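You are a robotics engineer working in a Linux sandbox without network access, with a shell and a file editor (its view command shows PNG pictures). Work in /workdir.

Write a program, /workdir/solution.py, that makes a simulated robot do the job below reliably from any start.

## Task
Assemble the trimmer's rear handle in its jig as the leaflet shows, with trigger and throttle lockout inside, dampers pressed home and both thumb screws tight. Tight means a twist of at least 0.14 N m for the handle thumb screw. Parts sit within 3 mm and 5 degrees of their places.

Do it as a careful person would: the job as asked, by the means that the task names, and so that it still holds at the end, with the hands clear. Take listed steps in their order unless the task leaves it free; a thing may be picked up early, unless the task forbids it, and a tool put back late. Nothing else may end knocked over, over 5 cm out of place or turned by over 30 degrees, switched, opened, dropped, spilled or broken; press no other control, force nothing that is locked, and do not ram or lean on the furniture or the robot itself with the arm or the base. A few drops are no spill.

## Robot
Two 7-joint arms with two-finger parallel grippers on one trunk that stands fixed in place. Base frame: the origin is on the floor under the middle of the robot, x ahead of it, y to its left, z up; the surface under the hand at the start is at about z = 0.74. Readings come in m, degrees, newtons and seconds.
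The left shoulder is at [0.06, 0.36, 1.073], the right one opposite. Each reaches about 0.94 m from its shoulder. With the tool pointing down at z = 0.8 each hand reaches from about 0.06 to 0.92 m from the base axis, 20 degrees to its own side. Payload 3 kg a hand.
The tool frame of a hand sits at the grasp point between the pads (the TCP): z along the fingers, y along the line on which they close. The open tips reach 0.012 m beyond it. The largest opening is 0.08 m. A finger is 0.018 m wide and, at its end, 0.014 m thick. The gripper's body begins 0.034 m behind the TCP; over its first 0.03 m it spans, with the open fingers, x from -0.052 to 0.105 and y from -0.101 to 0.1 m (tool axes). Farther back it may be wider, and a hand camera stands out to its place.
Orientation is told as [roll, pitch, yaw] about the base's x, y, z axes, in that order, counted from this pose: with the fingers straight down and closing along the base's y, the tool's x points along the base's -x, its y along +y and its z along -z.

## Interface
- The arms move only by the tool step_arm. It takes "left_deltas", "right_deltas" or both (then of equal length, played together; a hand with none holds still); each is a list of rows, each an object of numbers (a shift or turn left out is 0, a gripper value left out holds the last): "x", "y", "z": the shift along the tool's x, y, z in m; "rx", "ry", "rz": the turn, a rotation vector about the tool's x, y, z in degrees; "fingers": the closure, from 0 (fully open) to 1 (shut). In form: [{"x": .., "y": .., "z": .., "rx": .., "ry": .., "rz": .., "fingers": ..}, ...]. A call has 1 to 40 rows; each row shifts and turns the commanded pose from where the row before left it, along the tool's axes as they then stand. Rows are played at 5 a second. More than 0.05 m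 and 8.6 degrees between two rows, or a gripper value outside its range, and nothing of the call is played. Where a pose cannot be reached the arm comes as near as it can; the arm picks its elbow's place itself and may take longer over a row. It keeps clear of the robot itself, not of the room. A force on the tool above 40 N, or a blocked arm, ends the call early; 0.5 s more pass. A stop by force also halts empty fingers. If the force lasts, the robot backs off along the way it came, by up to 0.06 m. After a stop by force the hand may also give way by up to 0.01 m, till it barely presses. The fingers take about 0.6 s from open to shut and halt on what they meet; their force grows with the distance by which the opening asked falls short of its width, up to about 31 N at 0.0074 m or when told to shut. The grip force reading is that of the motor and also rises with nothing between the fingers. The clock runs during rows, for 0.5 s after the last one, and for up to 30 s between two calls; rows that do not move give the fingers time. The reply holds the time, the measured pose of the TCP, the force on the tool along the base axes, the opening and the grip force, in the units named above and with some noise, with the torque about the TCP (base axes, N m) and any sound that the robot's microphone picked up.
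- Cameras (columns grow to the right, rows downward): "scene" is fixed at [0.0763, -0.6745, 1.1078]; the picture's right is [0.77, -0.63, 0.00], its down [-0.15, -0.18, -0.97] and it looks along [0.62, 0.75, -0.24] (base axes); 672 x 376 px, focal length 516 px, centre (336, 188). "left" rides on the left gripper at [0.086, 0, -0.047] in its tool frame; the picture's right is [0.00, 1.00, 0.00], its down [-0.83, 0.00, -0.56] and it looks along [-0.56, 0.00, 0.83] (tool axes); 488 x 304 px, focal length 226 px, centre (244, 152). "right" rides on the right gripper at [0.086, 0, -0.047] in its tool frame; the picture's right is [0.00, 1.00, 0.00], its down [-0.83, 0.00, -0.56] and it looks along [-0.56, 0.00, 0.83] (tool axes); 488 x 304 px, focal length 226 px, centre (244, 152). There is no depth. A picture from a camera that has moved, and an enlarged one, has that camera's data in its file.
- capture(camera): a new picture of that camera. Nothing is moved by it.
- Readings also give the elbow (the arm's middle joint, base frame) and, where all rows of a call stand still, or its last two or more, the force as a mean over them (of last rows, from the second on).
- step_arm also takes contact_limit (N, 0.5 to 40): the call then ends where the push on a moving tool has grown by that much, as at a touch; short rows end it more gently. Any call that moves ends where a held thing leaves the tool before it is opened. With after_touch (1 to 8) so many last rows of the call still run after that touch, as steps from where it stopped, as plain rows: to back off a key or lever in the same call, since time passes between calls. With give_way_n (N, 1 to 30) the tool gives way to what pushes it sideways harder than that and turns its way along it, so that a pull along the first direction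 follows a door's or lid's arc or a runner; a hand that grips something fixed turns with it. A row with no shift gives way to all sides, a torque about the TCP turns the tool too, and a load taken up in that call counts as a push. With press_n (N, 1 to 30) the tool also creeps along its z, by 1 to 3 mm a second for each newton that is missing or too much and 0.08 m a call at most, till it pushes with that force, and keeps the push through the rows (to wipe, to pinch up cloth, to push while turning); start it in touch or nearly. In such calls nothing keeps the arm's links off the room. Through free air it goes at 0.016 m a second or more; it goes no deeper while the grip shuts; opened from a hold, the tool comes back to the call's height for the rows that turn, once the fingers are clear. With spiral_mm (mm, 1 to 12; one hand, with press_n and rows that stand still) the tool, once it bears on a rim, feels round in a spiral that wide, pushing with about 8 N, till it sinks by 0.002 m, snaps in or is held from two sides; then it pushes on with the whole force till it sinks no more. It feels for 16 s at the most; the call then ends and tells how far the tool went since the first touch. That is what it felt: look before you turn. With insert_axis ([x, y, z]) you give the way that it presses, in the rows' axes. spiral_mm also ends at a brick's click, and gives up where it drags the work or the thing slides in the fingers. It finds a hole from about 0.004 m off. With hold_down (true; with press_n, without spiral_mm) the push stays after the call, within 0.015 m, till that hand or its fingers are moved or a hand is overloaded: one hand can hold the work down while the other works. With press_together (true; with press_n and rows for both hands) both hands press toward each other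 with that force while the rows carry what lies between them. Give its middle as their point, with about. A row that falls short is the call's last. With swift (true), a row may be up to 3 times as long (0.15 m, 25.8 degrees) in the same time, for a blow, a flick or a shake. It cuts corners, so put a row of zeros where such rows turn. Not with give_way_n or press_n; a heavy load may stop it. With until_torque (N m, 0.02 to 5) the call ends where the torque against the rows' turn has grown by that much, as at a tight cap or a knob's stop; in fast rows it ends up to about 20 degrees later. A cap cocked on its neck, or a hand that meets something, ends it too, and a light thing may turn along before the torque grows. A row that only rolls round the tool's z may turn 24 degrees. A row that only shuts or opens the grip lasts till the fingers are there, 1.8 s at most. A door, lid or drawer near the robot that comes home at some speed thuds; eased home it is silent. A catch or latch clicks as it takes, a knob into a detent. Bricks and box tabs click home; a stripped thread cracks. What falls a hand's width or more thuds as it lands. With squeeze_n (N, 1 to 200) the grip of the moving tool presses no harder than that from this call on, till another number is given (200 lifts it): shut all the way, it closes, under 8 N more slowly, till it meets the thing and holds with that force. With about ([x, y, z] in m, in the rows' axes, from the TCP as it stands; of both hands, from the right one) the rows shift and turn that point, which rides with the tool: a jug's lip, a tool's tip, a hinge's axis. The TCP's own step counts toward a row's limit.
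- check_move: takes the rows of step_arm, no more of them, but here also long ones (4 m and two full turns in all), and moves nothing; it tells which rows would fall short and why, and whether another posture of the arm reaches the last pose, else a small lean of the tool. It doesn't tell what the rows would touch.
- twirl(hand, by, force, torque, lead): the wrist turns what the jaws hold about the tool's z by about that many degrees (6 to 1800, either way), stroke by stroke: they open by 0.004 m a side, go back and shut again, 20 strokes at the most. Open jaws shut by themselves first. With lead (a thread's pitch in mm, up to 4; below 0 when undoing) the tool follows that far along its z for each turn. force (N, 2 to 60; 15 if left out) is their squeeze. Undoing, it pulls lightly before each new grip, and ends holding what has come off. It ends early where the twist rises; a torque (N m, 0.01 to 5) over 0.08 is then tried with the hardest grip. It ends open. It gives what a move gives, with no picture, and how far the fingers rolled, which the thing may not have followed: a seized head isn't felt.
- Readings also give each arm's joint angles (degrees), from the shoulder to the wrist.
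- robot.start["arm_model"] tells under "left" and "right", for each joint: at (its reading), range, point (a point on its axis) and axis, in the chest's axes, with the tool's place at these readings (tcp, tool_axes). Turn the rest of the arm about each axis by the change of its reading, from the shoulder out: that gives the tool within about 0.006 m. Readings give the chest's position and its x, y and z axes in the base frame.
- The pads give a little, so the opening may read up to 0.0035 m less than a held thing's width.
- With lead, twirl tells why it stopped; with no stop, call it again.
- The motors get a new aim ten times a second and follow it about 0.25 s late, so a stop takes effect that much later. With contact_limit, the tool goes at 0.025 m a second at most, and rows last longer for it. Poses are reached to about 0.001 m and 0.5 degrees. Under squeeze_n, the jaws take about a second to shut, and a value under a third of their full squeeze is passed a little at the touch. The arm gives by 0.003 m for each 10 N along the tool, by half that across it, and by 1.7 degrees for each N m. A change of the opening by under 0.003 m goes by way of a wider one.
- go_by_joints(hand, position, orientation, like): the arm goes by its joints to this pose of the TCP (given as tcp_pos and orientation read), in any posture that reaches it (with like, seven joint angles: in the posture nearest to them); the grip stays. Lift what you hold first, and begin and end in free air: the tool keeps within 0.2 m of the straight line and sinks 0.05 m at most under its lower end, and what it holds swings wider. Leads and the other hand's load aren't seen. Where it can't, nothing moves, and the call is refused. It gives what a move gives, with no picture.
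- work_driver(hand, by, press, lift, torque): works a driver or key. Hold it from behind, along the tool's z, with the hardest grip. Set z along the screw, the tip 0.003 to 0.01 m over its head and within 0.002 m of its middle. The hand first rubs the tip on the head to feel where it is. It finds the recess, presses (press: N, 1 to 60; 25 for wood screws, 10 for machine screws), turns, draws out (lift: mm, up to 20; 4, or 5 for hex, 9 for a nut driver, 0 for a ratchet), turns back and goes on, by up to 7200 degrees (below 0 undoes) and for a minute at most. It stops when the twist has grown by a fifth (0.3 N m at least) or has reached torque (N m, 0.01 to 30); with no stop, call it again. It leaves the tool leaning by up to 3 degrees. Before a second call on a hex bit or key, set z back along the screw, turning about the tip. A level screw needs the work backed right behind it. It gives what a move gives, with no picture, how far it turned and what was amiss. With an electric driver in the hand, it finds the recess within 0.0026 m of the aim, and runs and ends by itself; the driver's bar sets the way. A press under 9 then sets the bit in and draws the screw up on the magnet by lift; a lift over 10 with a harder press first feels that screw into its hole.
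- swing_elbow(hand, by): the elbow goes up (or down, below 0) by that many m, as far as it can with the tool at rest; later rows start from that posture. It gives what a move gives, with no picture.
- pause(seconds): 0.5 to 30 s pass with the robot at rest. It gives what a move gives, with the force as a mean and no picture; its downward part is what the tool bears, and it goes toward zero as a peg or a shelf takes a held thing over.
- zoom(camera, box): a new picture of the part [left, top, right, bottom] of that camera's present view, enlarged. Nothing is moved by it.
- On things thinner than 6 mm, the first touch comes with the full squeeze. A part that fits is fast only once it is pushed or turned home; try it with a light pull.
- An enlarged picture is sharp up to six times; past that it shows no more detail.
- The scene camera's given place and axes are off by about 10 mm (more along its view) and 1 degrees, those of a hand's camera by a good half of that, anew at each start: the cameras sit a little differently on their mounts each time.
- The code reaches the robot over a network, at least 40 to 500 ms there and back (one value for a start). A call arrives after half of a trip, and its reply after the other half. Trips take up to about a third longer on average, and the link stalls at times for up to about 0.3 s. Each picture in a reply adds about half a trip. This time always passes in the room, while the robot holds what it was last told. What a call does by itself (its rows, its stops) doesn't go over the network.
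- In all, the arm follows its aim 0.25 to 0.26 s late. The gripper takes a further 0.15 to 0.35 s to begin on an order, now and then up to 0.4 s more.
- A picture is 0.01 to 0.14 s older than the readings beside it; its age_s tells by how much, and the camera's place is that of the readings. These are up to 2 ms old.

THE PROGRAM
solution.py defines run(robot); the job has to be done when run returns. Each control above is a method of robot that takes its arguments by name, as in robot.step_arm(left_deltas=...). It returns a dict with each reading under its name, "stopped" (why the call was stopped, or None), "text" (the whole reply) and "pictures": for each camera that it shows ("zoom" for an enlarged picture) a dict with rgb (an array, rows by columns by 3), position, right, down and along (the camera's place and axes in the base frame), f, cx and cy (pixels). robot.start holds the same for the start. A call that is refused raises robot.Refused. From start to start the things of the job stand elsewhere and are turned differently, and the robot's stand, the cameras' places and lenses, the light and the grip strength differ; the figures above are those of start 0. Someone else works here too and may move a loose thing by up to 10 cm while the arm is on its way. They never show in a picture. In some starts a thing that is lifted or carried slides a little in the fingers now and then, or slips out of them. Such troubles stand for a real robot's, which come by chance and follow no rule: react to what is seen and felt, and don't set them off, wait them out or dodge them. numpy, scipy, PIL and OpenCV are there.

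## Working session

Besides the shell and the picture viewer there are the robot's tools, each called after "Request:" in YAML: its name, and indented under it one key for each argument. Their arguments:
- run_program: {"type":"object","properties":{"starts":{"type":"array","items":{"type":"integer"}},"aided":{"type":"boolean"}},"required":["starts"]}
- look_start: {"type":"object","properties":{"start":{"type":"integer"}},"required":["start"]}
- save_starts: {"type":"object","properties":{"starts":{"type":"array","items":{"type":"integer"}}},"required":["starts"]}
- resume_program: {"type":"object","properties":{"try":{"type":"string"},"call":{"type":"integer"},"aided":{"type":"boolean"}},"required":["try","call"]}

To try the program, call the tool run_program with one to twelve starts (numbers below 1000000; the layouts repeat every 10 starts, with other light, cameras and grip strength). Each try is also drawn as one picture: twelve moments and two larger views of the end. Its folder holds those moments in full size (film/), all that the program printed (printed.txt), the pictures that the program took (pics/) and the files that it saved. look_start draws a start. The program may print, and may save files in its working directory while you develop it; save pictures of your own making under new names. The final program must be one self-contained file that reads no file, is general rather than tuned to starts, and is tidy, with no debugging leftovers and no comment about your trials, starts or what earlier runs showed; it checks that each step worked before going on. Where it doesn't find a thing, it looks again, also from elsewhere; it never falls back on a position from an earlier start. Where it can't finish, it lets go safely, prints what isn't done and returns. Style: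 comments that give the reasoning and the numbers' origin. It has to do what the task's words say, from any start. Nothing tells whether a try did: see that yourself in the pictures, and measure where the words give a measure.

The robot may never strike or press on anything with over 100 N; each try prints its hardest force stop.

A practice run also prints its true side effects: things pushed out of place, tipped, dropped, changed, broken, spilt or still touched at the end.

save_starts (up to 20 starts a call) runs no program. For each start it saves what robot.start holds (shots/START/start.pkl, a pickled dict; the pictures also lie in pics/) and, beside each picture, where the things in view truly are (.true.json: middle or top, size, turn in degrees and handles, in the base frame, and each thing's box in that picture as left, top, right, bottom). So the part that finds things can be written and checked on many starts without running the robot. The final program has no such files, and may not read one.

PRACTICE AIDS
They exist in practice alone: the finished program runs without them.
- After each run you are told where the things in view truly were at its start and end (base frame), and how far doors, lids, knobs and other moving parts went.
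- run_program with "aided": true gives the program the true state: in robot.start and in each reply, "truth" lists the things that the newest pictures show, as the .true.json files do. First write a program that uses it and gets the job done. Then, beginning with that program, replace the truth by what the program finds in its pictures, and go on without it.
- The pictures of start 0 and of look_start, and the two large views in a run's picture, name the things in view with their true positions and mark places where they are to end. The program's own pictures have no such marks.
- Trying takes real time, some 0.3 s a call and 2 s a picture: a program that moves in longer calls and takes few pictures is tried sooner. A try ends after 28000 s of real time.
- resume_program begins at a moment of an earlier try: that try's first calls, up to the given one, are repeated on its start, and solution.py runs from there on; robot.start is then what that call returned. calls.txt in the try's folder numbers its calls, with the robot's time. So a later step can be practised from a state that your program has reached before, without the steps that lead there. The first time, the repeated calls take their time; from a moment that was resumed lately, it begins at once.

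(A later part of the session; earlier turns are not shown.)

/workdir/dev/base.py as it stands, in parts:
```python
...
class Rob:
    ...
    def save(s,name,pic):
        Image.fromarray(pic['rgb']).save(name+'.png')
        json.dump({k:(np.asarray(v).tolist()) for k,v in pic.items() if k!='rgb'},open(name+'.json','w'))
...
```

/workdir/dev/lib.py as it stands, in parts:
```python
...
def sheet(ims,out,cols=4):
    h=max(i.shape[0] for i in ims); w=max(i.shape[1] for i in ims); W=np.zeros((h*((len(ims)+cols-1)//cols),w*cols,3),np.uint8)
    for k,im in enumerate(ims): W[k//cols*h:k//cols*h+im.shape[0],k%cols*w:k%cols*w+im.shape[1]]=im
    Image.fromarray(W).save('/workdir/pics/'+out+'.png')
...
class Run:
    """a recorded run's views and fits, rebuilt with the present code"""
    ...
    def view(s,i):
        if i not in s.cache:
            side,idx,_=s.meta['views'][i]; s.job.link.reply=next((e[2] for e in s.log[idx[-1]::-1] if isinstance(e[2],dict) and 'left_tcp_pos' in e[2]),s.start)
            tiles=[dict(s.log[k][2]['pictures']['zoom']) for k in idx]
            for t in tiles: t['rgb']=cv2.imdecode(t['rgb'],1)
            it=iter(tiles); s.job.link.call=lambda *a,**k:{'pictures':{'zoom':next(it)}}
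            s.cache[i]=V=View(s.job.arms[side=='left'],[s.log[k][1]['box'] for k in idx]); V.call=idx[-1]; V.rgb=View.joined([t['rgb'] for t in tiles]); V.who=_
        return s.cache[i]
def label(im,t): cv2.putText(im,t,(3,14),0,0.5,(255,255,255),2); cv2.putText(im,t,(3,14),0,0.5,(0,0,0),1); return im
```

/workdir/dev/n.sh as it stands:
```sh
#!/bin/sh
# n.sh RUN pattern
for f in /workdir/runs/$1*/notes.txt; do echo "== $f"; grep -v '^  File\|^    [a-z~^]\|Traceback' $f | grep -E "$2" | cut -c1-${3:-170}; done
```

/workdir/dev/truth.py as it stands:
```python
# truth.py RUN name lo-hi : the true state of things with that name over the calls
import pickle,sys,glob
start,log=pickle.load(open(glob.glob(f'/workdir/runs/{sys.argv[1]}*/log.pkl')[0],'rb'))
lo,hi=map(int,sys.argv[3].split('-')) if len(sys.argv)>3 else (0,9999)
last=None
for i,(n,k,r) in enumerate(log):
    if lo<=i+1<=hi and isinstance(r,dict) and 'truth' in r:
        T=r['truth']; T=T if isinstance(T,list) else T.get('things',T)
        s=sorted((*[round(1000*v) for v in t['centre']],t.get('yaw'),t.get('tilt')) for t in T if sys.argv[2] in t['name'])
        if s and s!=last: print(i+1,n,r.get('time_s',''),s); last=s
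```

```bash
cd /workdir; tail -45 runs/027_start25/calls.txt | cut -c1-200 | tr '\n' ';'; ls runs/027_start25/pics | tail -5; free -g; cat dev/t44.py; cat dev/lib.py; cat dev/rs.py
```

```text
262 426.8 s step_arm;263 427.8 s step_arm;264 429.1 s step_arm;265 430.0 s step_arm;266 430.2 s zoom;267 432.2 s step_arm;268 436.1 s step_arm;269 437.9 s step_arm;270 439.4 s step_arm;271 440.7 s step_arm;272 442.0 s step_arm;273 448.2 s step_arm;274 448.4 s zoom;275 448.7 s zoom;276 449.0 s zoom;277 449.3 s zoom;278 449.6 s zoom;279 449.9 s zoom;280 450.2 s zoom;281 450.5 s zoom;282 450.8 s zoom;283 451.1 s zoom;284 451.4 s zoom;285 451.7 s zoom;286 452.1 s zoom;287 452.4 s zoom;288 452.7 s zoom;289 453.0 s zoom;290 457.4 s step_arm;291 457.6 s zoom;292 457.9 s zoom;293 458.2 s zoom;294 458.5 s zoom;295 458.8 s zoom;296 459.1 s zoom;297 459.4 s zoom;298 459.7 s zoom;299 460.0 s zoom;300 460.3 s zoom;301 460.6 s zoom;302 460.9 s zoom;303 461.2 s zoom;304 461.5 s zoom;305 461.8 s zoom;306 462.1 s zoom;345_zoom.png
346_zoom.json
346_zoom.png
347_zoom.json
347_zoom.png
               total        used        free      shared  buff/cache   available
Mem:               3           0           3           0           0           3
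Swap:              0           0           0
exec(open("lib.py").read())
def note(*a): print(' '.join(str(np.round(x,2)) if not isinstance(x,(str,bool)) else str(x) for x in a))
r=Run('024'); b=r.job.bench; b.others,b.bare=r.meta['others'],r.meta['bare']
for a in r.job.arms: a.room=Heights(b.others)
f=[f for f in r.fits if f[6]=='recognise' and f[0]=='thumb screw'][0]
b.parts=[Part(KINDS[n],q,l) for n,q,l in f[4]['parts']]
V=b.conceal([r.view(v) for v in f[1]]); W=b.conceal([r.view(v) for v in (f[1][0]-2,f[1][0]-1)])
part=[q for q in b.parts if q.lost][0]
b.strays(SCREW,W,part.middle)
s,p=recognise(FALLEN_SCREW,V,f[2],b.heights()); print(s)
b.settle(part,p); t=time.time(); T,d=r.job.plan(part,b.jig@STEPS[8][1]); print(time.time()-t)
sheet([cv2.resize(draw(v,[]),(732,456)) for v in W]+[cv2.resize((255*np.nan_to_num(v.likeness('knob'),nan=.3)).astype(np.uint8)[::-1,::-1,None].repeat(3,2),(732,456)) for v in W],'a',2)
import glob,pickle,sys,re,time
from PIL import Image
exec(''.join(open(f).read() for f in sorted(glob.glob('/workdir/src/[a-z]_*.py'))))
np.set_printoptions(suppress=True,linewidth=160)
def loadlog(run):
    start,log=pickle.load(open(glob.glob(f'/workdir/runs/{run}*/log.pkl')[0],'rb'))
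    for n,k,r in log:
        if isinstance(r,dict):
            for p in r.get('pictures',{}).values(): p['rgb']=cv2.imdecode(p['rgb'],1)
    return start,log
class Done(Exception): pass
class Replay:
    """feeds the recorded replies back; moves are matched loosely"""
    class Refused(Exception): pass
    def __init__(s,run): s.start,s.log=loadlog(run); s.i=0
    def __getattr__(s,name):
        def f(**k):
            if s.i>=len(s.log): raise Done('log ended')
            n,kk,r=s.log[s.i]; s.i+=1
            if n!=name: raise Done(f'call {s.i}: log has {n}, asked {name}')
            if isinstance(r,str): raise s.Refused(r)
            return r
        return f
_init=View.__init__
ALL=[]
def draw(view,items,gam=0.8):
    im=np.ascontiguousarray((255*(view.rgb/255.)**gam).astype(np.uint8))
    f=view.fingers().astype(np.uint8); im[(f>0)&(cv2.erode(f,np.ones((3,3)))==0)]=(255,0,255)
    for solid,pose in [(s,p) for k,p in items for s,_ in k.looks]:
        ic=inv(view.camera)@pose; p,n=solid.silhouette(view,ic,int(65*solid.radius**.5))
        for x,y in np.round(view.pixels(carry(ic,p))).astype(int): im[y,x]=(0,255,255)
    return np.ascontiguousarray(im[::-1,::-1])
def sheet(ims,out,cols=4):
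    h=max(i.shape[0] for i in ims); w=max(i.shape[1] for i in ims); W=np.zeros((h*((len(ims)+cols-1)//cols),w*cols,3),np.uint8)
    for k,im in enumerate(ims): W[k//cols*h:k//cols*h+im.shape[0],k%cols*w:k%cols*w+im.shape[1]]=im
    Image.fromarray(W).save('/workdir/pics/'+out+'.png')
KINDS={k.name:k for k in [LOWER_SHELL]+[k for k,_ in STEPS]}
class Run:
    """a recorded run's views and fits, rebuilt with the present code"""
    def __init__(s,run):
        s.dir=glob.glob(f'/workdir/runs/{run}*/')[0]
        s.start,s.log=pickle.load(open(s.dir+'log.pkl','rb')); s.meta=m=pickle.load(open(s.dir+'meta.pkl','rb'))
        class R: start=s.start
        s.job=j=Job(R); j.jig=j.bench.jig=m['jig']; s.fits=m['fits']; s.cache={}
        for a in j.arms: a.mount,_,a.table_colour=m['arms'][a.side]; a.calibrated=True
        for a in j.arms: a.offset=m.get('offsets',{}).get(a.side,np.zeros(3))
    def view(s,i):
        if i not in s.cache:
            side,idx,_=s.meta['views'][i]; s.job.link.reply=next((e[2] for e in s.log[idx[-1]::-1] if isinstance(e[2],dict) and 'left_tcp_pos' in e[2]),s.start)
            tiles=[dict(s.log[k][2]['pictures']['zoom']) for k in idx]
            for t in tiles: t['rgb']=cv2.imdecode(t['rgb'],1)
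            it=iter(tiles); s.job.link.call=lambda *a,**k:{'pictures':{'zoom':next(it)}}
            s.cache[i]=V=View(s.job.arms[side=='left'],[s.log[k][1]['box'] for k in idx]); V.call=idx[-1]; V.rgb=View.joined([t['rgb'] for t in tiles]); V.who=_
        return s.cache[i]
def label(im,t): cv2.putText(im,t,(3,14),0,0.5,(255,255,255),2); cv2.putText(im,t,(3,14),0,0.5,(0,0,0),1); return im
# rs.py RUN lo-hi [n]: the recognise fits' views with overlays
from lib import *
r=Run(sys.argv[1]); lo,hi=map(int,sys.argv[2].split('-')); ims=[]
for name,vs,p0,a,k,(p,share),who in r.fits:
    if who=='recognise' and lo<=r.meta['views'][vs[0]][1][-1]<=hi:
        for v in vs:
            V=r.view(v); ims.append(label(cv2.resize(draw(V,[] if p is None else [(KINDS[name],p)],0.7),(488,304),interpolation=cv2.INTER_AREA),f'{V.call} v{v} {share:.2f} lean {0 if p is None else lean_of(p):.0f}'))
sheet(ims[:int(sys.argv[3]) if len(sys.argv)>3 else 12],'a',3)
```

```bash
cd /workdir/dev; ./py rs.py 027_start20 300-345 6; cp ../pics/a.png ../pics/a1.png; ./py rs.py 027_start21 440-480 3; cp ../pics/a.png ../pics/a2.png;  ./py rs.py 027_start26 260-299 3; cp ../pics/a.png ../pics/a3.png; ./py rs.py 027_start28 220-266 3; cp ../pics/a.png ../pics/a4.png; ./py -c "
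from PIL import Image; import numpy as np
I=[np.array(Image.open(f'/workdir/pics/a{k}.png'))[-304:] for k in (1,2,3,4)]
Image.fromarray(np.vstack(I)).save('/workdir/pics/a.png')"
```

```text
(no output)
```

View /workdir/pics/a.png

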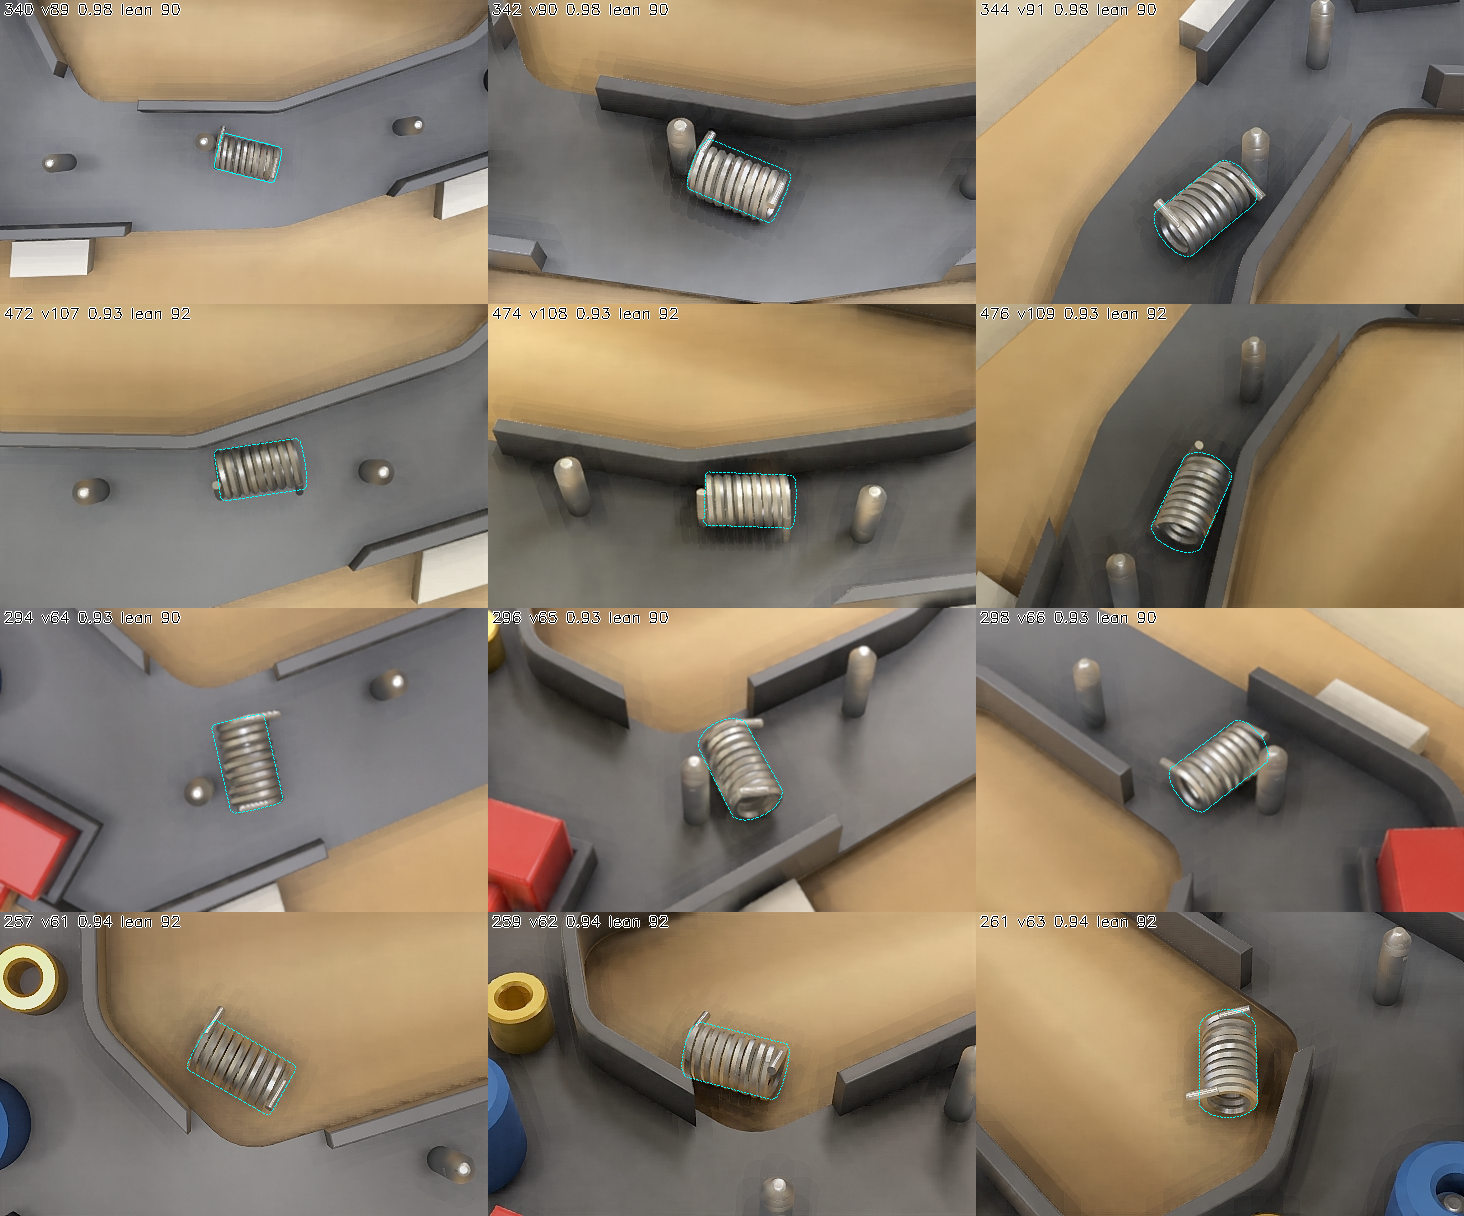

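```bash
cd /workdir/dev; ./n.sh 027_start29 "switch|DROPPED" 200 | head -30; ./py truth.py 027_start29 "stop switch" | head -30
```

```text
== /workdir/runs/027_start29/notes.txt
 67 stop switch [(1.09, 661, -282, -20)]
180 plan stop switch right direct cost 4.70 pitch 0.00 0.00 yaw 90.00 grip [0 0 23.5] 20.00
182   measured stop switch 1 [662.45 -281.58 740.22 0 -0 -20.49] change [1.37 0.39 0.03] 0.95
182 plan stop switch right direct cost 3.85 pitch -0.00 0.00 yaw 90.00 grip [0 0 23.5] 20.00
185   measured stop switch 2 [662.56 -281.23 740.35 0 0 -20.69] change [0.11 0.34 0.13] 0.62
191 DROPPED stop switch way
202 stop switch [(0.98, 861, -257, -163)]
208   located stop switch 0.90 [861.81 -260.78 749.67] lean 0.77 yaw -163.78
208   settled stop switch True [861.81 -260.78 749.2] 0.00 0.47
208 plan stop switch right direct cost 18.93 pitch -12.00 -12.00 yaw 180.00 grip [1.94 4.6 24.38] 22.20
210   measured stop switch 1 [861 -256.54 740.21 -0 -0 -163.77] change [0.48 -0.17 0.01] 0.95
210 plan stop switch right direct cost 18.29 pitch -12.00 -12.00 yaw 180.00 grip [1.94 4.6 24.38] 22.20
213   measured stop switch 2 [861.32 -256.45 740.29 -0 -0 -163.97] change [0.31 0.08 0.08] 0.66
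229   sits stop switch [-0.14 -0.7 0.85] -0.41 time 326.30
303 DROPPED return spring way
372   sits stop switch [-0.19 -0.69 0.85] 0.08 time 552.40
409 DROPPED trigger way
547   sits stop switch [-0.61 -0.64 0.85] 0.92 time 843.50
577   sits stop switch [-0.7 -0.81 0.85] 1.23 time 881.90
603   sits stop switch [-0.66 -0.7 0.85] 0.95 time 914.40
620 DROPPED upper shell way
677   sits stop switch [-0.53 -0.81 0.85] 0.80 time 1042.80
720 DROPPED thumb screw way
1 step_arm 2.5 [(664, -278, 749, -21.0, 0)]
187 step_arm 260.2 [(665, -278, 749, -21.0, 1)]
190 step_arm 262.9 [(665, -278, 772, -21.0, 1)]
191 step_arm 267.0 [(862, -261, 749, 16.0, 180)]
214 step_arm 306.3 [(862, -262, 749, 16.0, 180)]
217 step_arm 309.0 [(861, -261, 773, 16.0, 180)]
218 step_arm 312.4 [(809, -184, 793, 43.0, 180)]
220 step_arm 313.6 [(808, -184, 779, 43.0, 180)]
222 step_arm 316.2 [(808, -184, 765, 44.0, 180)]
366 step_arm 546.3 [(809, -183, 765, 44.0, 180)]
816 step_arm 1300.3 [(808, -183, 765, 44.0, 180)]
830 step_arm 1316.7 [(808, -184, 765, 44.0, 180)]
```

```bash
cd /workdir/dev; sed -n '/^219 /,/^360 /p' ../runs/027_start28/notes.txt | cut -c1-200 | head -30; grep -E "plan|lower" ../runs/027_start28/notes.txt | tail -26 | cut -c1-180
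```

```text
219 DROPPED return spring seat
220 TROUBLE the part has slipped out of the fingers
256 return spring [(0.58, 545, -130, 0), (0.53, 963, -187, 0), (0.5, 964, -141, 0), (0.48, 958, -252, 0)]
256   stray [772.5 -135 757.3] 0.45
256   stray [957.5 -162.5 764.3] 0.21
256   stray [727.5 -100 757.3] 0.16
256   stray [722.5 -190 761.3] 0.15
262   located return spring 0.94 [773.58 -135.5 758.05] lean 92.00 yaw -132.00
262   settled return spring False [773.58 -135.5 758.05] 88.00 -3.35
262 plan return spring right via [ 699. -269.] lean 172 cost 32.73 pitch -36.00 48.00 yaw -0.00 grip [-13.84 0 4.59] 10.50
266     lower [-0.76 0.49 -9.38] [-0.1, 0.7, 0.9] stopped in row 4 (right hand): the force None
266 TROUBLE the fingers met something over the return spring
301 return spring [(0.61, 959, -220, 0), (0.57, 545, -184, 0), (0.49, 1032, -14, 0), (0.49, 957, -274, 0)]
301   stray [772.5 -135 757.3] 0.78
301   stray [957.5 -167.5 764.3] 0.18
301   stray [692.5 -107.5 761.3] 0.17
301   stray [772.5 -180 757.3] 0.15
307   located return spring 0.92 [773.83 -135.83 758.62] lean 88.00 yaw 46.00
307   settled return spring False [773.83 -135.83 758.62] 88.00 -2.77
307 plan return spring right via [ 698. -267.] lean 160 cost 35.54 pitch -24.00 48.00 yaw -0.03 grip [-11.7 0.01 8.69] 10.50
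310     lower [0.06 -0.22 -10.7] [0.7, -0.1, 0.5] stopped in row 4 (right hand): the force None
310 TROUBLE the fingers met something over the return spring
345 return spring [(0.58, 543, -186, 0), (0.5, 959, -212, 0), (0.48, 1032, -13, 0), (0.47, 957, -274, 0)]
345   stray [772.5 -135 757.3] 0.78
345   stray [957.5 -167.5 764.3] 0.19
345   stray [692.5 -107.5 761.3] 0.16
345   stray [730 -190 761.3] 0.16
351   located return spring 0.91 [773.58 -136.08 758.37] lean 88.00 yaw 46.00
351   settled return spring False [773.58 -136.08 758.37] 88.00 -3.02
351 plan return spring right via [ 698. -267.] lean 160 cost 41.25 pitch -24.00 48.00 yaw -0.03 grip [-14.48 0.01 7.56] 10.50
307 plan return spring right via [ 698. -267.] lean 160 cost 35.54 pitch -24.00 48.00 yaw -0.03 grip [-11.7 0.01 8.69] 10.50
310     lower [0.06 -0.22 -10.7] [0.7, -0.1, 0.5] stopped in row 4 (right hand): the force None
351 plan return spring right via [ 698. -267.] lean 160 cost 41.25 pitch -24.00 48.00 yaw -0.03 grip [-14.48 0.01 7.56] 10.50
354     lower [-0.54 -0.25 -7.91] [0.1, -1.2, 1.0] stopped in row 4 (right hand): the force None
395 plan return spring right via [ 699. -268.] lean 166 cost 46.96 pitch -30.00 48.00 yaw -0.00 grip [-14.24 0 6.06] 10.50
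399     lower [-0.69 0.07 -9.43] [-0.6, -0.2, 0.7] stopped in row 4 (right hand): the force None
440 plan return spring right via [ 698. -267.] lean 160 cost 53.25 pitch -24.00 48.00 yaw -0.14 grip [-14.48 0.04 7.56] 10.50
444     lower [-0.42 0.1 -7.83] [0.7, 0.4, 0.6] stopped in row 4 (right hand): the force None
485 plan return spring right via [ 699. -268.] lean 166 cost 58.96 pitch -30.00 48.00 yaw -0.00 grip [-14.24 0 6.06] 10.50
488     lower [-0.29 -0.03 -10.08] [-0.2, 0.9, 0.3] stopped in row 3 (right hand): the force None
529 plan return spring right via [ 697. -264.] lean 46 cost 59.98 pitch 6.00 -36.00 yaw -0.03 grip [-13.31 0.01 15.01] 10.50
532     lower [0.11 -0.01 -5.37] [-0.1, -0.9, 0.9] stopped in row 6 (right hand): the force None
573 plan return spring right via [ 699. -268.] lean 166 cost 64.96 pitch -30.00 48.00 yaw -0.00 grip [-14.24 0 6.06] 10.50
576     lower [-0.54 0.02 -9.08] [-0.1, 0.1, 0.6] stopped in row 3 (right hand): the force None
617 plan return spring right via [ 697. -264.] lean 46 cost 65.93 pitch 6.00 -36.00 yaw -0.00 grip [-13.31 0 15.01] 10.50
620     lower [-0.23 -0.23 -6.32] [0.5, -0.6, 0.5] stopped in row 5 (right hand): the force None
661 plan return spring right via [ 697. -264.] lean 46 cost 71.98 pitch 6.00 -36.00 yaw -0.03 grip [-13.31 0.01 15.01] 10.50
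664     lower [-0.19 0.59 -5.72] [0.3, 0.0, 1.0] stopped in row 5 (right hand): the force None
705 plan return spring right via [ 697. -264.] lean 46 cost 77.93 pitch 6.00 -36.00 yaw 0.00 grip [-13.31 0 15.01] 10.50
708     lower [-0.23 0.57 -6.22] [-0.7, -0.1, 0.8] stopped in row 5 (right hand): the force None
749 plan return spring right via [ 698. -267.] lean 160 cost 71.25 pitch -24.00 48.00 yaw -0.03 grip [-14.48 0.01 7.56] 10.50
752     lower [-0.74 -0.05 -8.01] [-0.3, 0.1, 1.8] stopped in row 4 (right hand): the force None
793 plan return spring right via [ 699. -268.] lean 166 cost 75.96 pitch -30.00 48.00 yaw -0.03 grip [-11.59 0.01 7.47] 10.50
796     lower [-0.44 -0.44 -10.6] [0.2, 0.0, 1.8] stopped in row 4 (right hand): the force None
837 plan return spring right via [ 698. -267.] lean 160 cost 83.25 pitch -24.00 48.00 yaw -0.03 grip [-14.48 0.01 7.56] 10.50
840     lower [-0.54 -0.45 -7.76] [0.0, 0.3, 0.9] stopped in row 4 (right hand): the force None
```

```bash
cd /workdir/dev; cat > t46.py <<'E'
from lib import *
r=Run('027_start29'); ims=[]
for i,(side,idx,who) in enumerate(r.meta['views']):
    if 180<=idx[-1]<=230 and len(idx)==1:
        V=r.view(i); ims.append(label(np.ascontiguousarray(V.rgb[::-1,::-1]),f'{V.call} {who}'))
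sheet(ims[:12],'a',3)
T=r.log[210][2].get('truth') or r.log[209][2].get('truth')
print([t for t in (T if isinstance(T,list) else T.get('things',T)) if 'switch' in t['name']])
E
./py t46.py
```

```text
[{'name': 'stop switch', 'centre': [0.862, -0.261, 0.749], 'size': [0.02, 0.022, 0.018], 'yaw': 16.0, 'tilt': 180, 'foot_top_z': [0.74, 0.758]}]
```

View /workdir/pics/a.png

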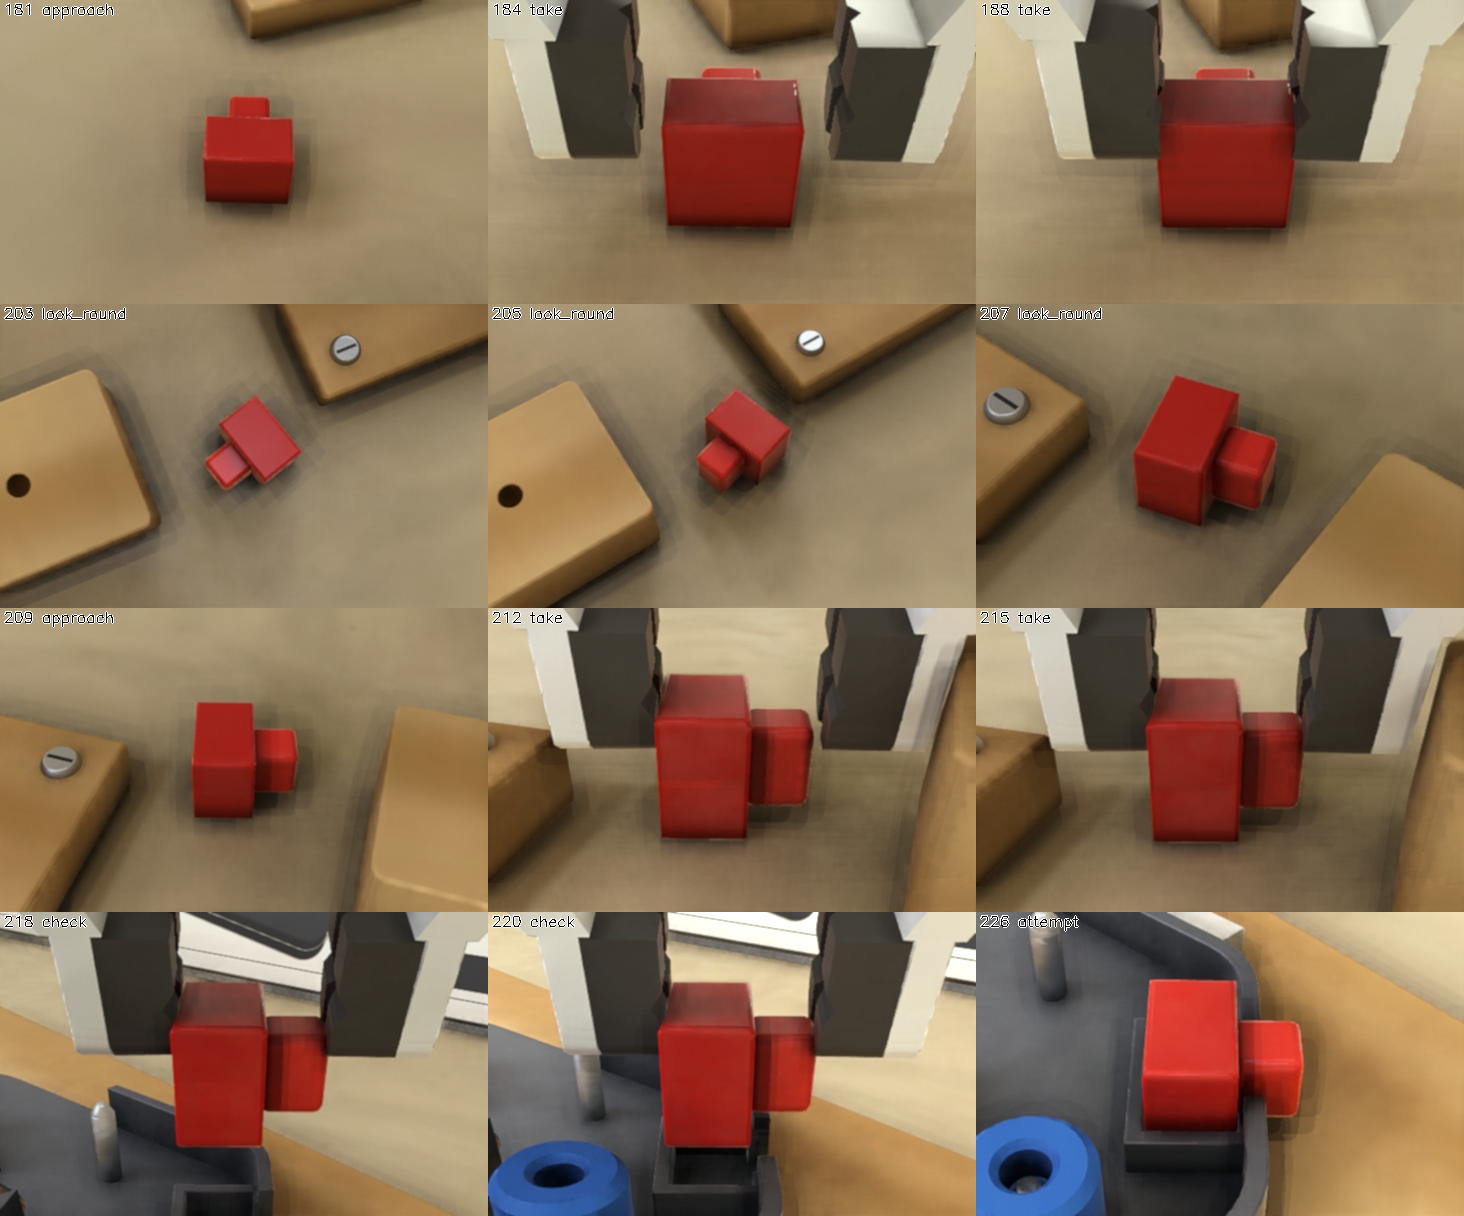

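```bash
cd /workdir/dev; sed -n '/^670 /,$p' ../runs/027_start22/notes.txt | cut -c1-160; sed -n '/^788 /,$p' ../runs/027_start23/notes.txt | cut -c1-160; ./py truth.py 027_start22 "upper shell" | tail -3;  ./py truth.py 027_start23 "upper shell" | tail -3; ./py rs.py 027_start22 670-790 6; cp ../pics/a.png ../pics/a1.png; ./py rs.py 027_start23 788-850 6; ./py -c "
from PIL import Image; import numpy as np
I=[np.array(Image.open(f'/workdir/pics/a{k}.png')) for k in (1,'')]
Image.fromarray(np.vstack(I)).save('/workdir/pics/a.png')"
```

```text
670 DROPPED upper shell seat
672 TROUBLE the part has slipped out of the fingers
684 upper shell []
684   stray [605 -182.5 764.5] 0.20
690   located upper shell 0.10 [579.91 -151.84 825.88] lean 20.76 yaw 162.39
697   located upper shell 0.20 [817.14 -176.25 776.76] lean 5.54 yaw -83.02
736 upper shell []
736   stray [885 597.5 758.5] 0.13
745   located upper shell 0.14 [867.84 627.76 759.03] lean 15.43 yaw 150.28
750   unwind left [138.7, 3.0, -134.1, 150.7, 22.3, -2.6, -197.3]
781 upper shell []
788 DROPPED upper shell seat
789 TROUBLE the part has slipped out of the fingers
801 upper shell []
801   stray [972.5 -105 764.3] 0.16
807   located upper shell 0.15 [1035.74 -101.17 770.22] lean 11.90 yaw 94.53
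813   located upper shell 0.21 [760.1 -140.53 777.07] lean 6.90 yaw -89.06
848 upper shell []
848   stray [975 -115 764.3] 0.19
848   stray [555 -95 764.3] 0.16
848   stray [552.5 -340 764.3] 0.14
```

View /workdir/pics/a.png

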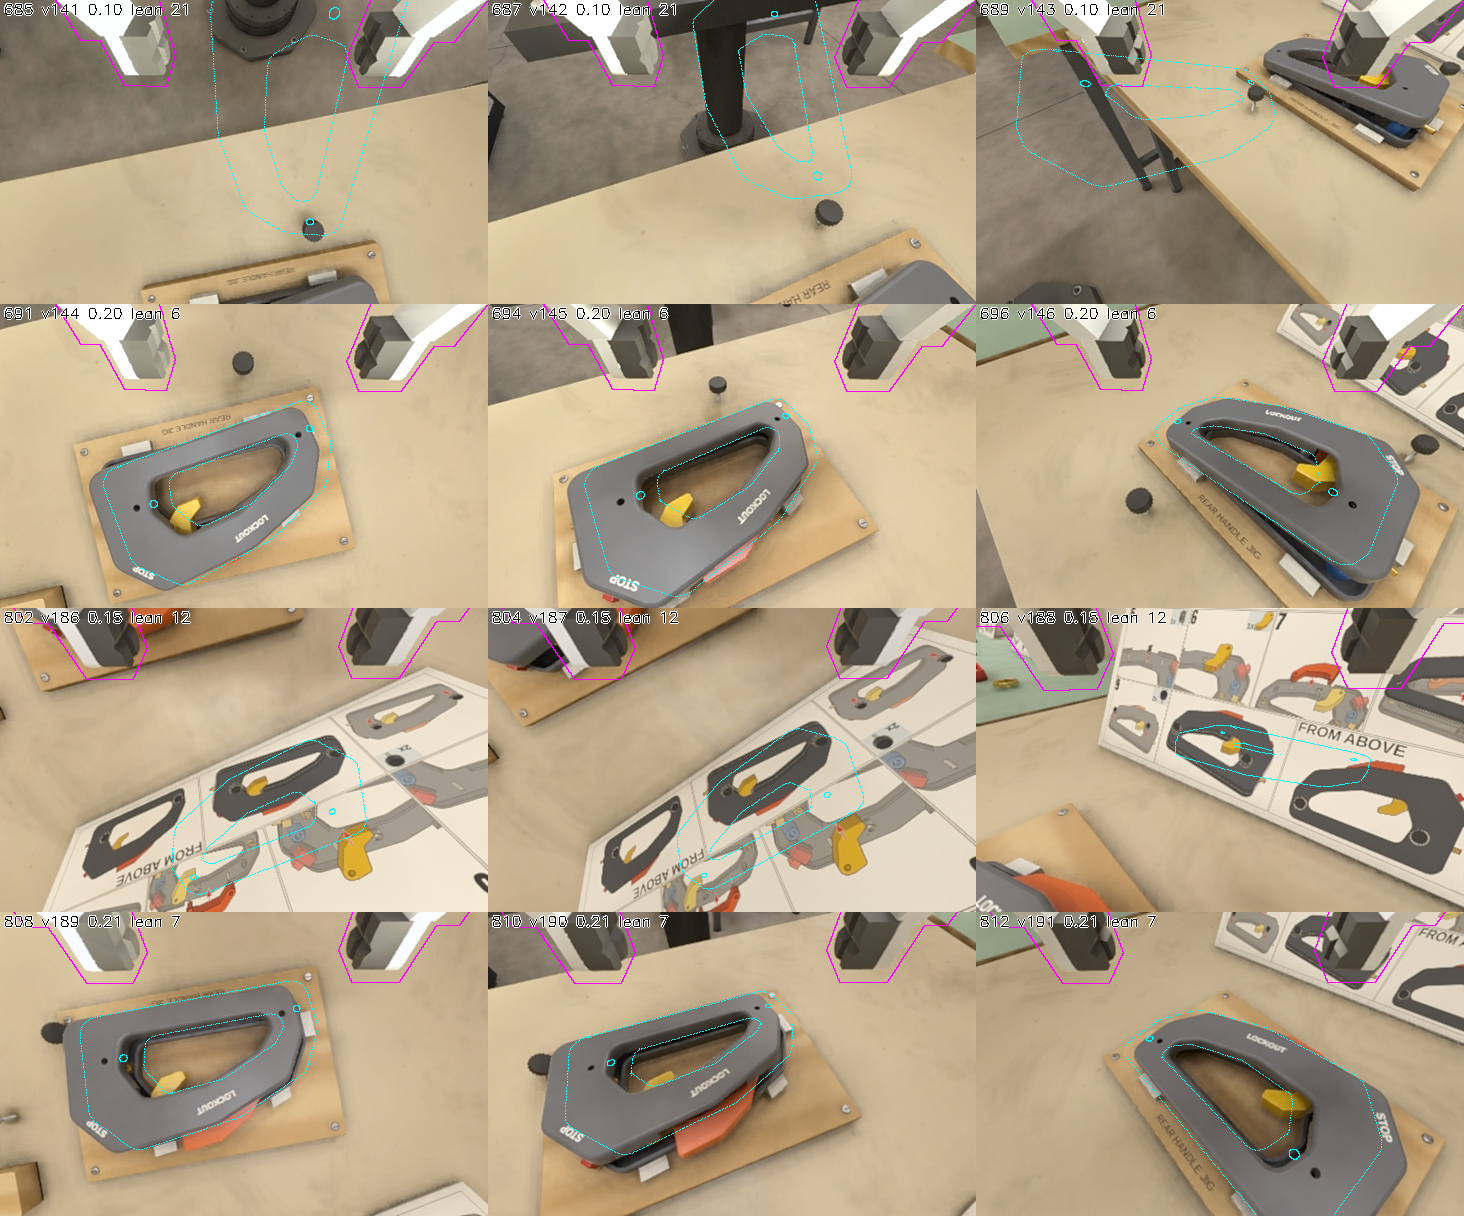

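```bash
cd /workdir/dev; sed -n '/^426 /,$p' ../runs/027_start27/notes.txt | grep -vE "thumb screw \[" | cut -c1-170; ./py truth.py 027_start27 "thumb screw" 420-830| cut -c1-150 | tail -40
```

```text
426 DROPPED thumb screw way
427 TROUBLE the part has slipped out of the fingers
437   stray [770 -317.5 757.3] 0.71
437   stray [992.5 -417.5 771.3] 0.47
437   stray [990 -397.5 771.3] 0.45
437   stray [995 -377.5 764.3] 0.45
443   located thumb screw 0.25 [772 -322.25 743.8] lean 159.90 yaw 29.35
451   located thumb screw 0.27 [1001.75 -409.25 768.55] lean 100.99 yaw -82.97
458   located thumb screw 0.19 [1004.75 -394 783.3] lean 59.00 yaw -90.00
464   located thumb screw 0.28 [993.5 -377.75 759.05] lean 97.00 yaw 90.00
470   located thumb screw 0.12 [782.33 -344.37 744.05] lean 104.94 yaw -12.13
508   stray [770 -322.5 776.3] 0.78
508   stray [995 -405 771.3] 0.45
508   stray [995 -385 771.3] 0.42
508   stray [995 -365 771.3] 0.41
515   located thumb screw 0.71 [770.75 -322 781.55] lean 0.00 yaw -0.00
515   settled thumb screw False [770.75 -322 781.55] 0.00 12.25
515 plan thumb screw right direct cost 0.85 pitch 0.00 0.00 yaw 90.00 grip [0 0 31] 22.00
522     lower [1.65 -0.2 -0.75] [-0.4, -0.5, -0.4] None None
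525   shut 20.90 34.30 [0.1, -0.2, 0.3]
529   hold [0 0] 0.63 0.63 fit [-0.84 -0.21 1.01 0.3 2.09 -0.04] 0.89 20.90
533   hold [0 0] 0.58 0.58 fit [-0.9 -0.16 1.07 -0.28 1.28 0.03] 0.60 20.90
533   aligned [0.38 0.23 0.5] 0.26
534     lower [-1.61 0.18 -1.4] [0.3, -1.1, 0.1] stopped in row 11 (right hand): the forc None
534   gap -0.60 [-1.61 0.18 0.6]
547     lower [0.59 0.78 -0.5] [0.5, -0.5, 0.6] None None
548   twirl [0.19 1.88 2.1] None 1020.00 None 33.00
549   twirl [0.19 1.88 3] None 890.00 None 34.10
550   twirl [-0.21 1.68 3.5] the twist at the wrist rose to the torque asked for 365.00 None 33.40
556     lower [1.79 -1.42 -4.1] [0.4, 0.1, 0.8] stopped in row 12 (right hand): the forc None
557     pressed 4 {} [-0.6, 1.8, 4.0] None 
558   felt 6.00
558 plan thumb screw right direct cost 0.79 pitch 0.00 0.00 yaw -15.00 grip [0 0 32] 22
561   measured thumb screw 1 [675.01 -445.48 740.23 0 0 -0.16] change [0.95 1.53 -0.07] 0.84
561 plan thumb screw right direct cost 0.19 pitch 0.00 0.00 yaw -15.00 grip [0 0 32] 22
563     lower [1.71 -1.38 -2.07] [0.5, 0.2, 1.0] None None
564   measured thumb screw 2 [675.65 -445.51 740.23 0 0 -0.16] change [0.65 -0.03 -0] 0.57
570   shut 21.00 33.70 [-0.6, -0.3, 0.6]
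571   in hand [-0.82 0.41 -1.03 -0.56 -0.41 -0.11] 0.87
574 DROPPED thumb screw seat
575 TROUBLE the part has slipped out of the fingers
587   stray [685 -110 757.3] 0.65
587   stray [742.5 -130 757.3] 0.46
587   stray [735 -107.5 776.3] 0.33
587   stray [545 -167.5 771.3] 0.31
593   located thumb screw 0.68 [683 -104.5 757.3] lean 177.17 yaw 0.03
593   settled thumb screw False [683 -104.5 757.3] 177.17 -12.00
593 plan thumb screw right via [675. -16.] lean 83 cost 28.02 pitch 60.00 -36.00 yaw -119.97 grip [4.7 9.13 18.68] 22.00
597     lower [-1.26 0.97 -0.73] [-0.3, 1.0, 0.5] None None
600   shut 20.30 34.00 [-0.2, -0.5, 1.7]
606     lower [2.07 0.33 -2.61] [0.5, 0.5, -0.1] stopped in row 11 (right hand): the forc None
620   stray [700 -25 745.3] 0.79
620   stray [545 -57.5 771.3] 0.37
620   stray [545 -37.5 771.3] 0.33
620   stray [770 -215 757.3] 0.33
626   located thumb screw 0.62 [699.95 -25.89 752.05] lean 78.01 yaw -30.35
626   settled thumb screw False [699.95 -25.89 752.05] 78.01 -17.25
626 plan thumb screw right direct cost 15.68 pitch 30.00 -48.01 yaw -0.53 grip [-4.09 0.04 32.68] 22.00
631     lower [1.12 0.41 1.62] [0.6, 0.8, -0.1] None None
635   shut 20.30 33.90 [0.2, 0.4, 0.4]
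639   hold [0 0] 0.56 0.56 fit [-2.26 -0.17 -1.18 0.04 7.9 -0.03] 0.65 20.30
646   hold [0 0] 0.62 0.62 fit [-2.19 -0.15 -1.21 0.12 7.88 -0.12] 0.62 20.30
646   aligned [0.36 -0.14 0.16] 0.32
647     lower [0.33 -0.61 -14.22] [-0.5, -0.1, -0.2] stopped in row 5 (right hand): the force None
648     pressed 12 {'spiral_mm': 3} [-0.6, 0.8, 1.8] None d): it sank and bears again, or is held from two sides; the commanded pose is now the measured one
648   gap 6.52 [-0.97 -0.11 -6.52]
651   hold [-0.16 5.44] 0.14 0.35 fit [-0.65 -0.03 -0.53 0.26 2.9 -0.37] 0.30 20.40
651   SLID
661   hold [0 0] 0.82 0.82 fit [0.08 -0.07 0.27 0.11 3.27 -0.26] 0.32 20.40
661   aligned [0.53 -0.45 -0.27] 0.15
662     lower [-0.54 0.11 -9.86] [0.2, -0.5, 1.8] stopped in row 7 (right hand): the force None
663     pressed 12 {'spiral_mm': 4} [0.2, 0.8, 1.0] None d): it sank and bears again, or is held from two sides; the commanded pose is now the measured one
663   gap -3.44 [0.56 -7.79 3.44]
672     lower [-1.5 -0.83 -3] [-0.1, 0.4, 1.4] stopped in row 12 (right hand): the forc None
673   twirl [-1.5 -0.93 -3.2] the jaws are shut, and hold nothing 0.00 None 0.00
676 plan thumb screw right direct cost 0.19 pitch 0.00 0.00 yaw 90.00 grip [0 0 32] 22
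678   measured thumb screw 1 [735.71 -114.91 766.3 0 -0 -44.97] change [1.32 -7.98 -0.01] 0.09
678 TROUBLE the thumb screw isn't where it was
688   stray [730 25 745.3] 0.65
688   stray [727.5 5 771.3] 0.57
688   stray [742.5 -127.5 757.3] 0.39
688   stray [545 -120 771.3] 0.31
695   located thumb screw 0.74 [729.94 17.72 752.55] lean 60.09 yaw 104.60
695   settled thumb screw False [729.94 17.72 752.55] 60.09 -16.75
695 plan thumb screw left direct cost 7.13 pitch -30.00 30.09 yaw -177.49 grip [-2.75 -0.12 33.76] 22.00
700     lower [0.49 -0.54 0.52] [0.3, 0.1, 0.6] None None
702   shut 20.80 34.50 [-0.5, -0.1, 0.0]
706   hold [0 0] 0.54 0.54 fit [-0.55 -0.08 -0.89 0.05 -0.77 -0] 0.47 20.70
710   hold [0 0] 0.53 0.53 fit [-0.55 -0.06 -0.85 0.04 -0.92 -0] 0.46 20.70
710   aligned [-0.18 -0.03 0.26] 0.33
711     lower [0.7 -0.13 -15.04] [0.1, 0.4, 0.4] stopped in row 5 (left hand): the force  None
712     pressed 12 {'spiral_mm': 3} [-0.3, 0.2, 0.7] None ): it sank and bears again, or is held from two sides; the commanded pose is now the measured one
712   gap -4.86 [-1.1 1.07 4.86]
722     lower [1.3 -1.73 -2.4] [0.6, -0.1, -0.7] None None
723   twirl [2.3 -2.83 -11.9] the grip shut on nothing 530.00 None 0.00
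726 plan thumb screw right direct cost 0.20 pitch 0.00 0.00 yaw 105.00 grip [0 0 32] 22
728   measured thumb screw 1 [734.4 -106.93 766.3 0 0 -14.97] change [0 0 0] 0.00
728 TROUBLE the thumb screw isn't where it was
738   stray [655 -110 745.3] 0.69
738   stray [740 -130 757.3] 0.41
738   stray [545 -125 771.3] 0.31
738   stray [545 -145 771.3] 0.31
745   located thumb screw 0.45 [648.64 -110.52 757.3] lean 170.78 yaw 119.69
752   located thumb screw 0.88 [648.64 -109.27 744.55] lean 180.00 yaw -0.00
752   settled thumb screw False [648.64 -109.27 744.55] 180.00 33.25
752 plan thumb screw right via [685.  -5.] lean 90 cost 38.84 pitch -36.00 54.00 yaw -45.00 grip [5.19 -5.19 12.09] 22.00
758     lower [-0.86 -1.27 -0.23] [0.2, 0.0, 0.5] None None
763   shut 0.20 25.80 [-0.1, 0.3, -1.0]
763 TROUBLE the fingers closed to 0 mm on the thumb screw
775   stray [672.5 -92.5 745.3] 0.62
775   stray [767.5 -217.5 757.3] 0.32
775   stray [737.5 -107.5 776.3] 0.27
775   stray [655 -82.5 745.3] 0.26
781   located thumb screw 0.74 [665 -88.75 745.05] lean 180.00 yaw -0.00
781   settled thumb screw False [665 -88.75 745.05] 180.00 33.75
781 plan thumb screw right via [685.  -5.] lean 90 cost 38.94 pitch -36.00 54.00 yaw -15.00 grip [7.09 -1.9 12.09] 22.00
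786     lower [0.91 -2.05 0.27] [0.0, -0.1, 0.1] None None
789   shut 3.60 34.00 [-0.6, 1.3, 5.1]
789 TROUBLE the fingers closed to 4 mm on the thumb screw
802   stray [672.5 -92.5 745.3] 0.55
802   stray [767.5 -215 757.3] 0.33
802   stray [745 -282.5 757.3] 0.26
802   stray [745 -130 761.3] 0.26
808   located thumb screw 0.68 [668.75 -86.25 745.05] lean 178.00 yaw 0.00
808   settled thumb screw False [668.75 -86.25 745.05] 178.00 -24.25
808 plan thumb screw right via [685.  -5.] lean 89 cost 38.42 pitch -36.00 54.00 yaw 30.03 grip [6.36 4.26 12.23] 22.00
812     lower [2.29 -0.48 -0.03] [-0.1, -0.5, -0.8] None None
815   shut 3.50 33.90 [-6.5, 2.0, 9.7]
815 TROUBLE the fingers closed to 4 mm on the thumb screw
642 step_arm 1158.7 [(733, -107, 802, -13.0, 12), (750, -270, 777, 10.0, 0)]
643 step_arm 1159.5 [(733, -106, 802, -13.0, 12), (750, -270, 777, 10.0, 0)]
644 step_arm 1160.3 [(734, -106, 803, -13.0, 12), (750, -270, 777, 10.0, 0)]
645 step_arm 1161.1 [(733, -106, 802, -13.0, 12), (750, -270, 777, 10.0, 0)]
647 step_arm 1163.0 [(733, -105, 797, -13.0, 12), (750, -269, 777, 10.0, 0)]
648 step_arm 1179.1 [(731, -102, 794, -3.0, 38), (749, -268, 777, 10.0, 0)]
649 step_arm 1180.3 [(732, -102, 805, -3.0, 38), (749, -268, 777, 10.0, 0)]
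650 step_arm 1181.3 [(730, -102, 805, -5.0, 38), (749, -268, 777, 10.0, 0)]
652 step_arm 1182.5 [(730, -103, 804, -6.0, 34), (749, -268, 777, 10.0, 0)]
653 step_arm 1183.3 [(731, -104, 804, -6.0, 34), (749, -268, 777, 10.0, 0)]
654 step_arm 1184.1 [(730, -103, 804, -6.0, 34), (749, -268, 777, 10.0, 0)]
656 step_arm 1185.7 [(730, -102, 804, -6.0, 35), (749, -268, 777, 10.0, 0)]
657 step_arm 1186.5 [(731, -104, 804, -6.0, 35), (749, -268, 777, 10.0, 0)]
658 step_arm 1187.3 [(731, -103, 804, -6.0, 35), (749, -268, 777, 10.0, 0)]
660 step_arm 1188.9 [(730, -102, 804, -6.0, 35), (749, -268, 777, 10.0, 0)]
662 step_arm 1191.1 [(731, -103, 795, -6.0, 35), (749, -268, 777, 10.0, 0)]
663 step_arm 1197.8 [(729, -95, 784, -4.0, 39), (750, -270, 777, 10.0, 0)]
664 step_arm 1199.2 [(729, -92, 777, -12.0, 0), (750, -270, 777, 10.0, 0)]
673 twirl 1215.4 [(736, -91, 777, -13.0, 1), (750, -270, 777, 10.0, 0)]
674 step_arm 1216.5 [(730, -85, 776, -10.0, 29), (750, -270, 777, 10.0, 0)]
675 step_arm 1217.8 [(718, -12, 748, -28.0, 70), (750, -270, 777, 10.0, 0)]
676 step_arm 1219.2 [(733, 8, 748, 157.0, 70), (750, -270, 777, 10.0, 0)]
701 step_arm 1264.4 [(733, 8, 748, 161.0, 70), (750, -270, 777, 10.0, 0)]
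704 step_arm 1266.9 [(734, 7, 773, 161.0, 70), (750, -270, 777, 10.0, 0)]
705 step_arm 1272.1 [(732, -108, 816, 15.0, 10), (750, -270, 777, 10.0, 0)]
707 step_arm 1273.3 [(733, -108, 801, 14.0, 10), (750, -270, 777, 10.0, 0)]
708 step_arm 1274.1 [(732, -106, 801, 14.0, 10), (750, -270, 777, 10.0, 0)]
709 step_arm 1274.9 [(733, -106, 801, 15.0, 10), (750, -270, 777, 10.0, 0)]
711 step_arm 1276.7 [(732, -106, 797, 15.0, 10), (750, -270, 777, 10.0, 0)]
712 step_arm 1291.9 [(725, -106, 788, 52.0, 69), (749, -268, 777, 10.0, 0)]
713 step_arm 1293.1 [(725, -105, 787, 52.0, 71), (749, -268, 777, 10.0, 0)]
723 twirl 1364.8 [(722, -112, 796, 96.0, 116), (750, -270, 777, 10.0, 0)]
724 step_arm 1366.0 [(650, -110, 757, -174.0, 177), (750, -270, 777, 10.0, 0)]
725 step_arm 1367.2 [(649, -109, 757, -168.0, 180), (750, -270, 777, 10.0, 0)]
762 step_arm 1437.3 [(666, -89, 757, 149.0, 180), (750, -270, 777, 10.0, 0)]
788 step_arm 1489.5 [(669, -86, 757, 152.0, 180), (750, -270, 777, 10.0, 0)]
790 step_arm 1492.1 [(669, -87, 757, 152.0, 180), (750, -270, 777, 10.0, 0)]
814 step_arm 1545.1 [(669, -86, 757, 148.0, 180), (750, -270, 777, 10.0, 0)]
815 step_arm 1545.8 [(669, -86, 757, 147.0, 180), (750, -270, 777, 10.0, 0)]
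816 step_arm 1547.9 [(669, -87, 757, 147.0, 180), (750, -270, 777, 10.0, 0)]
```

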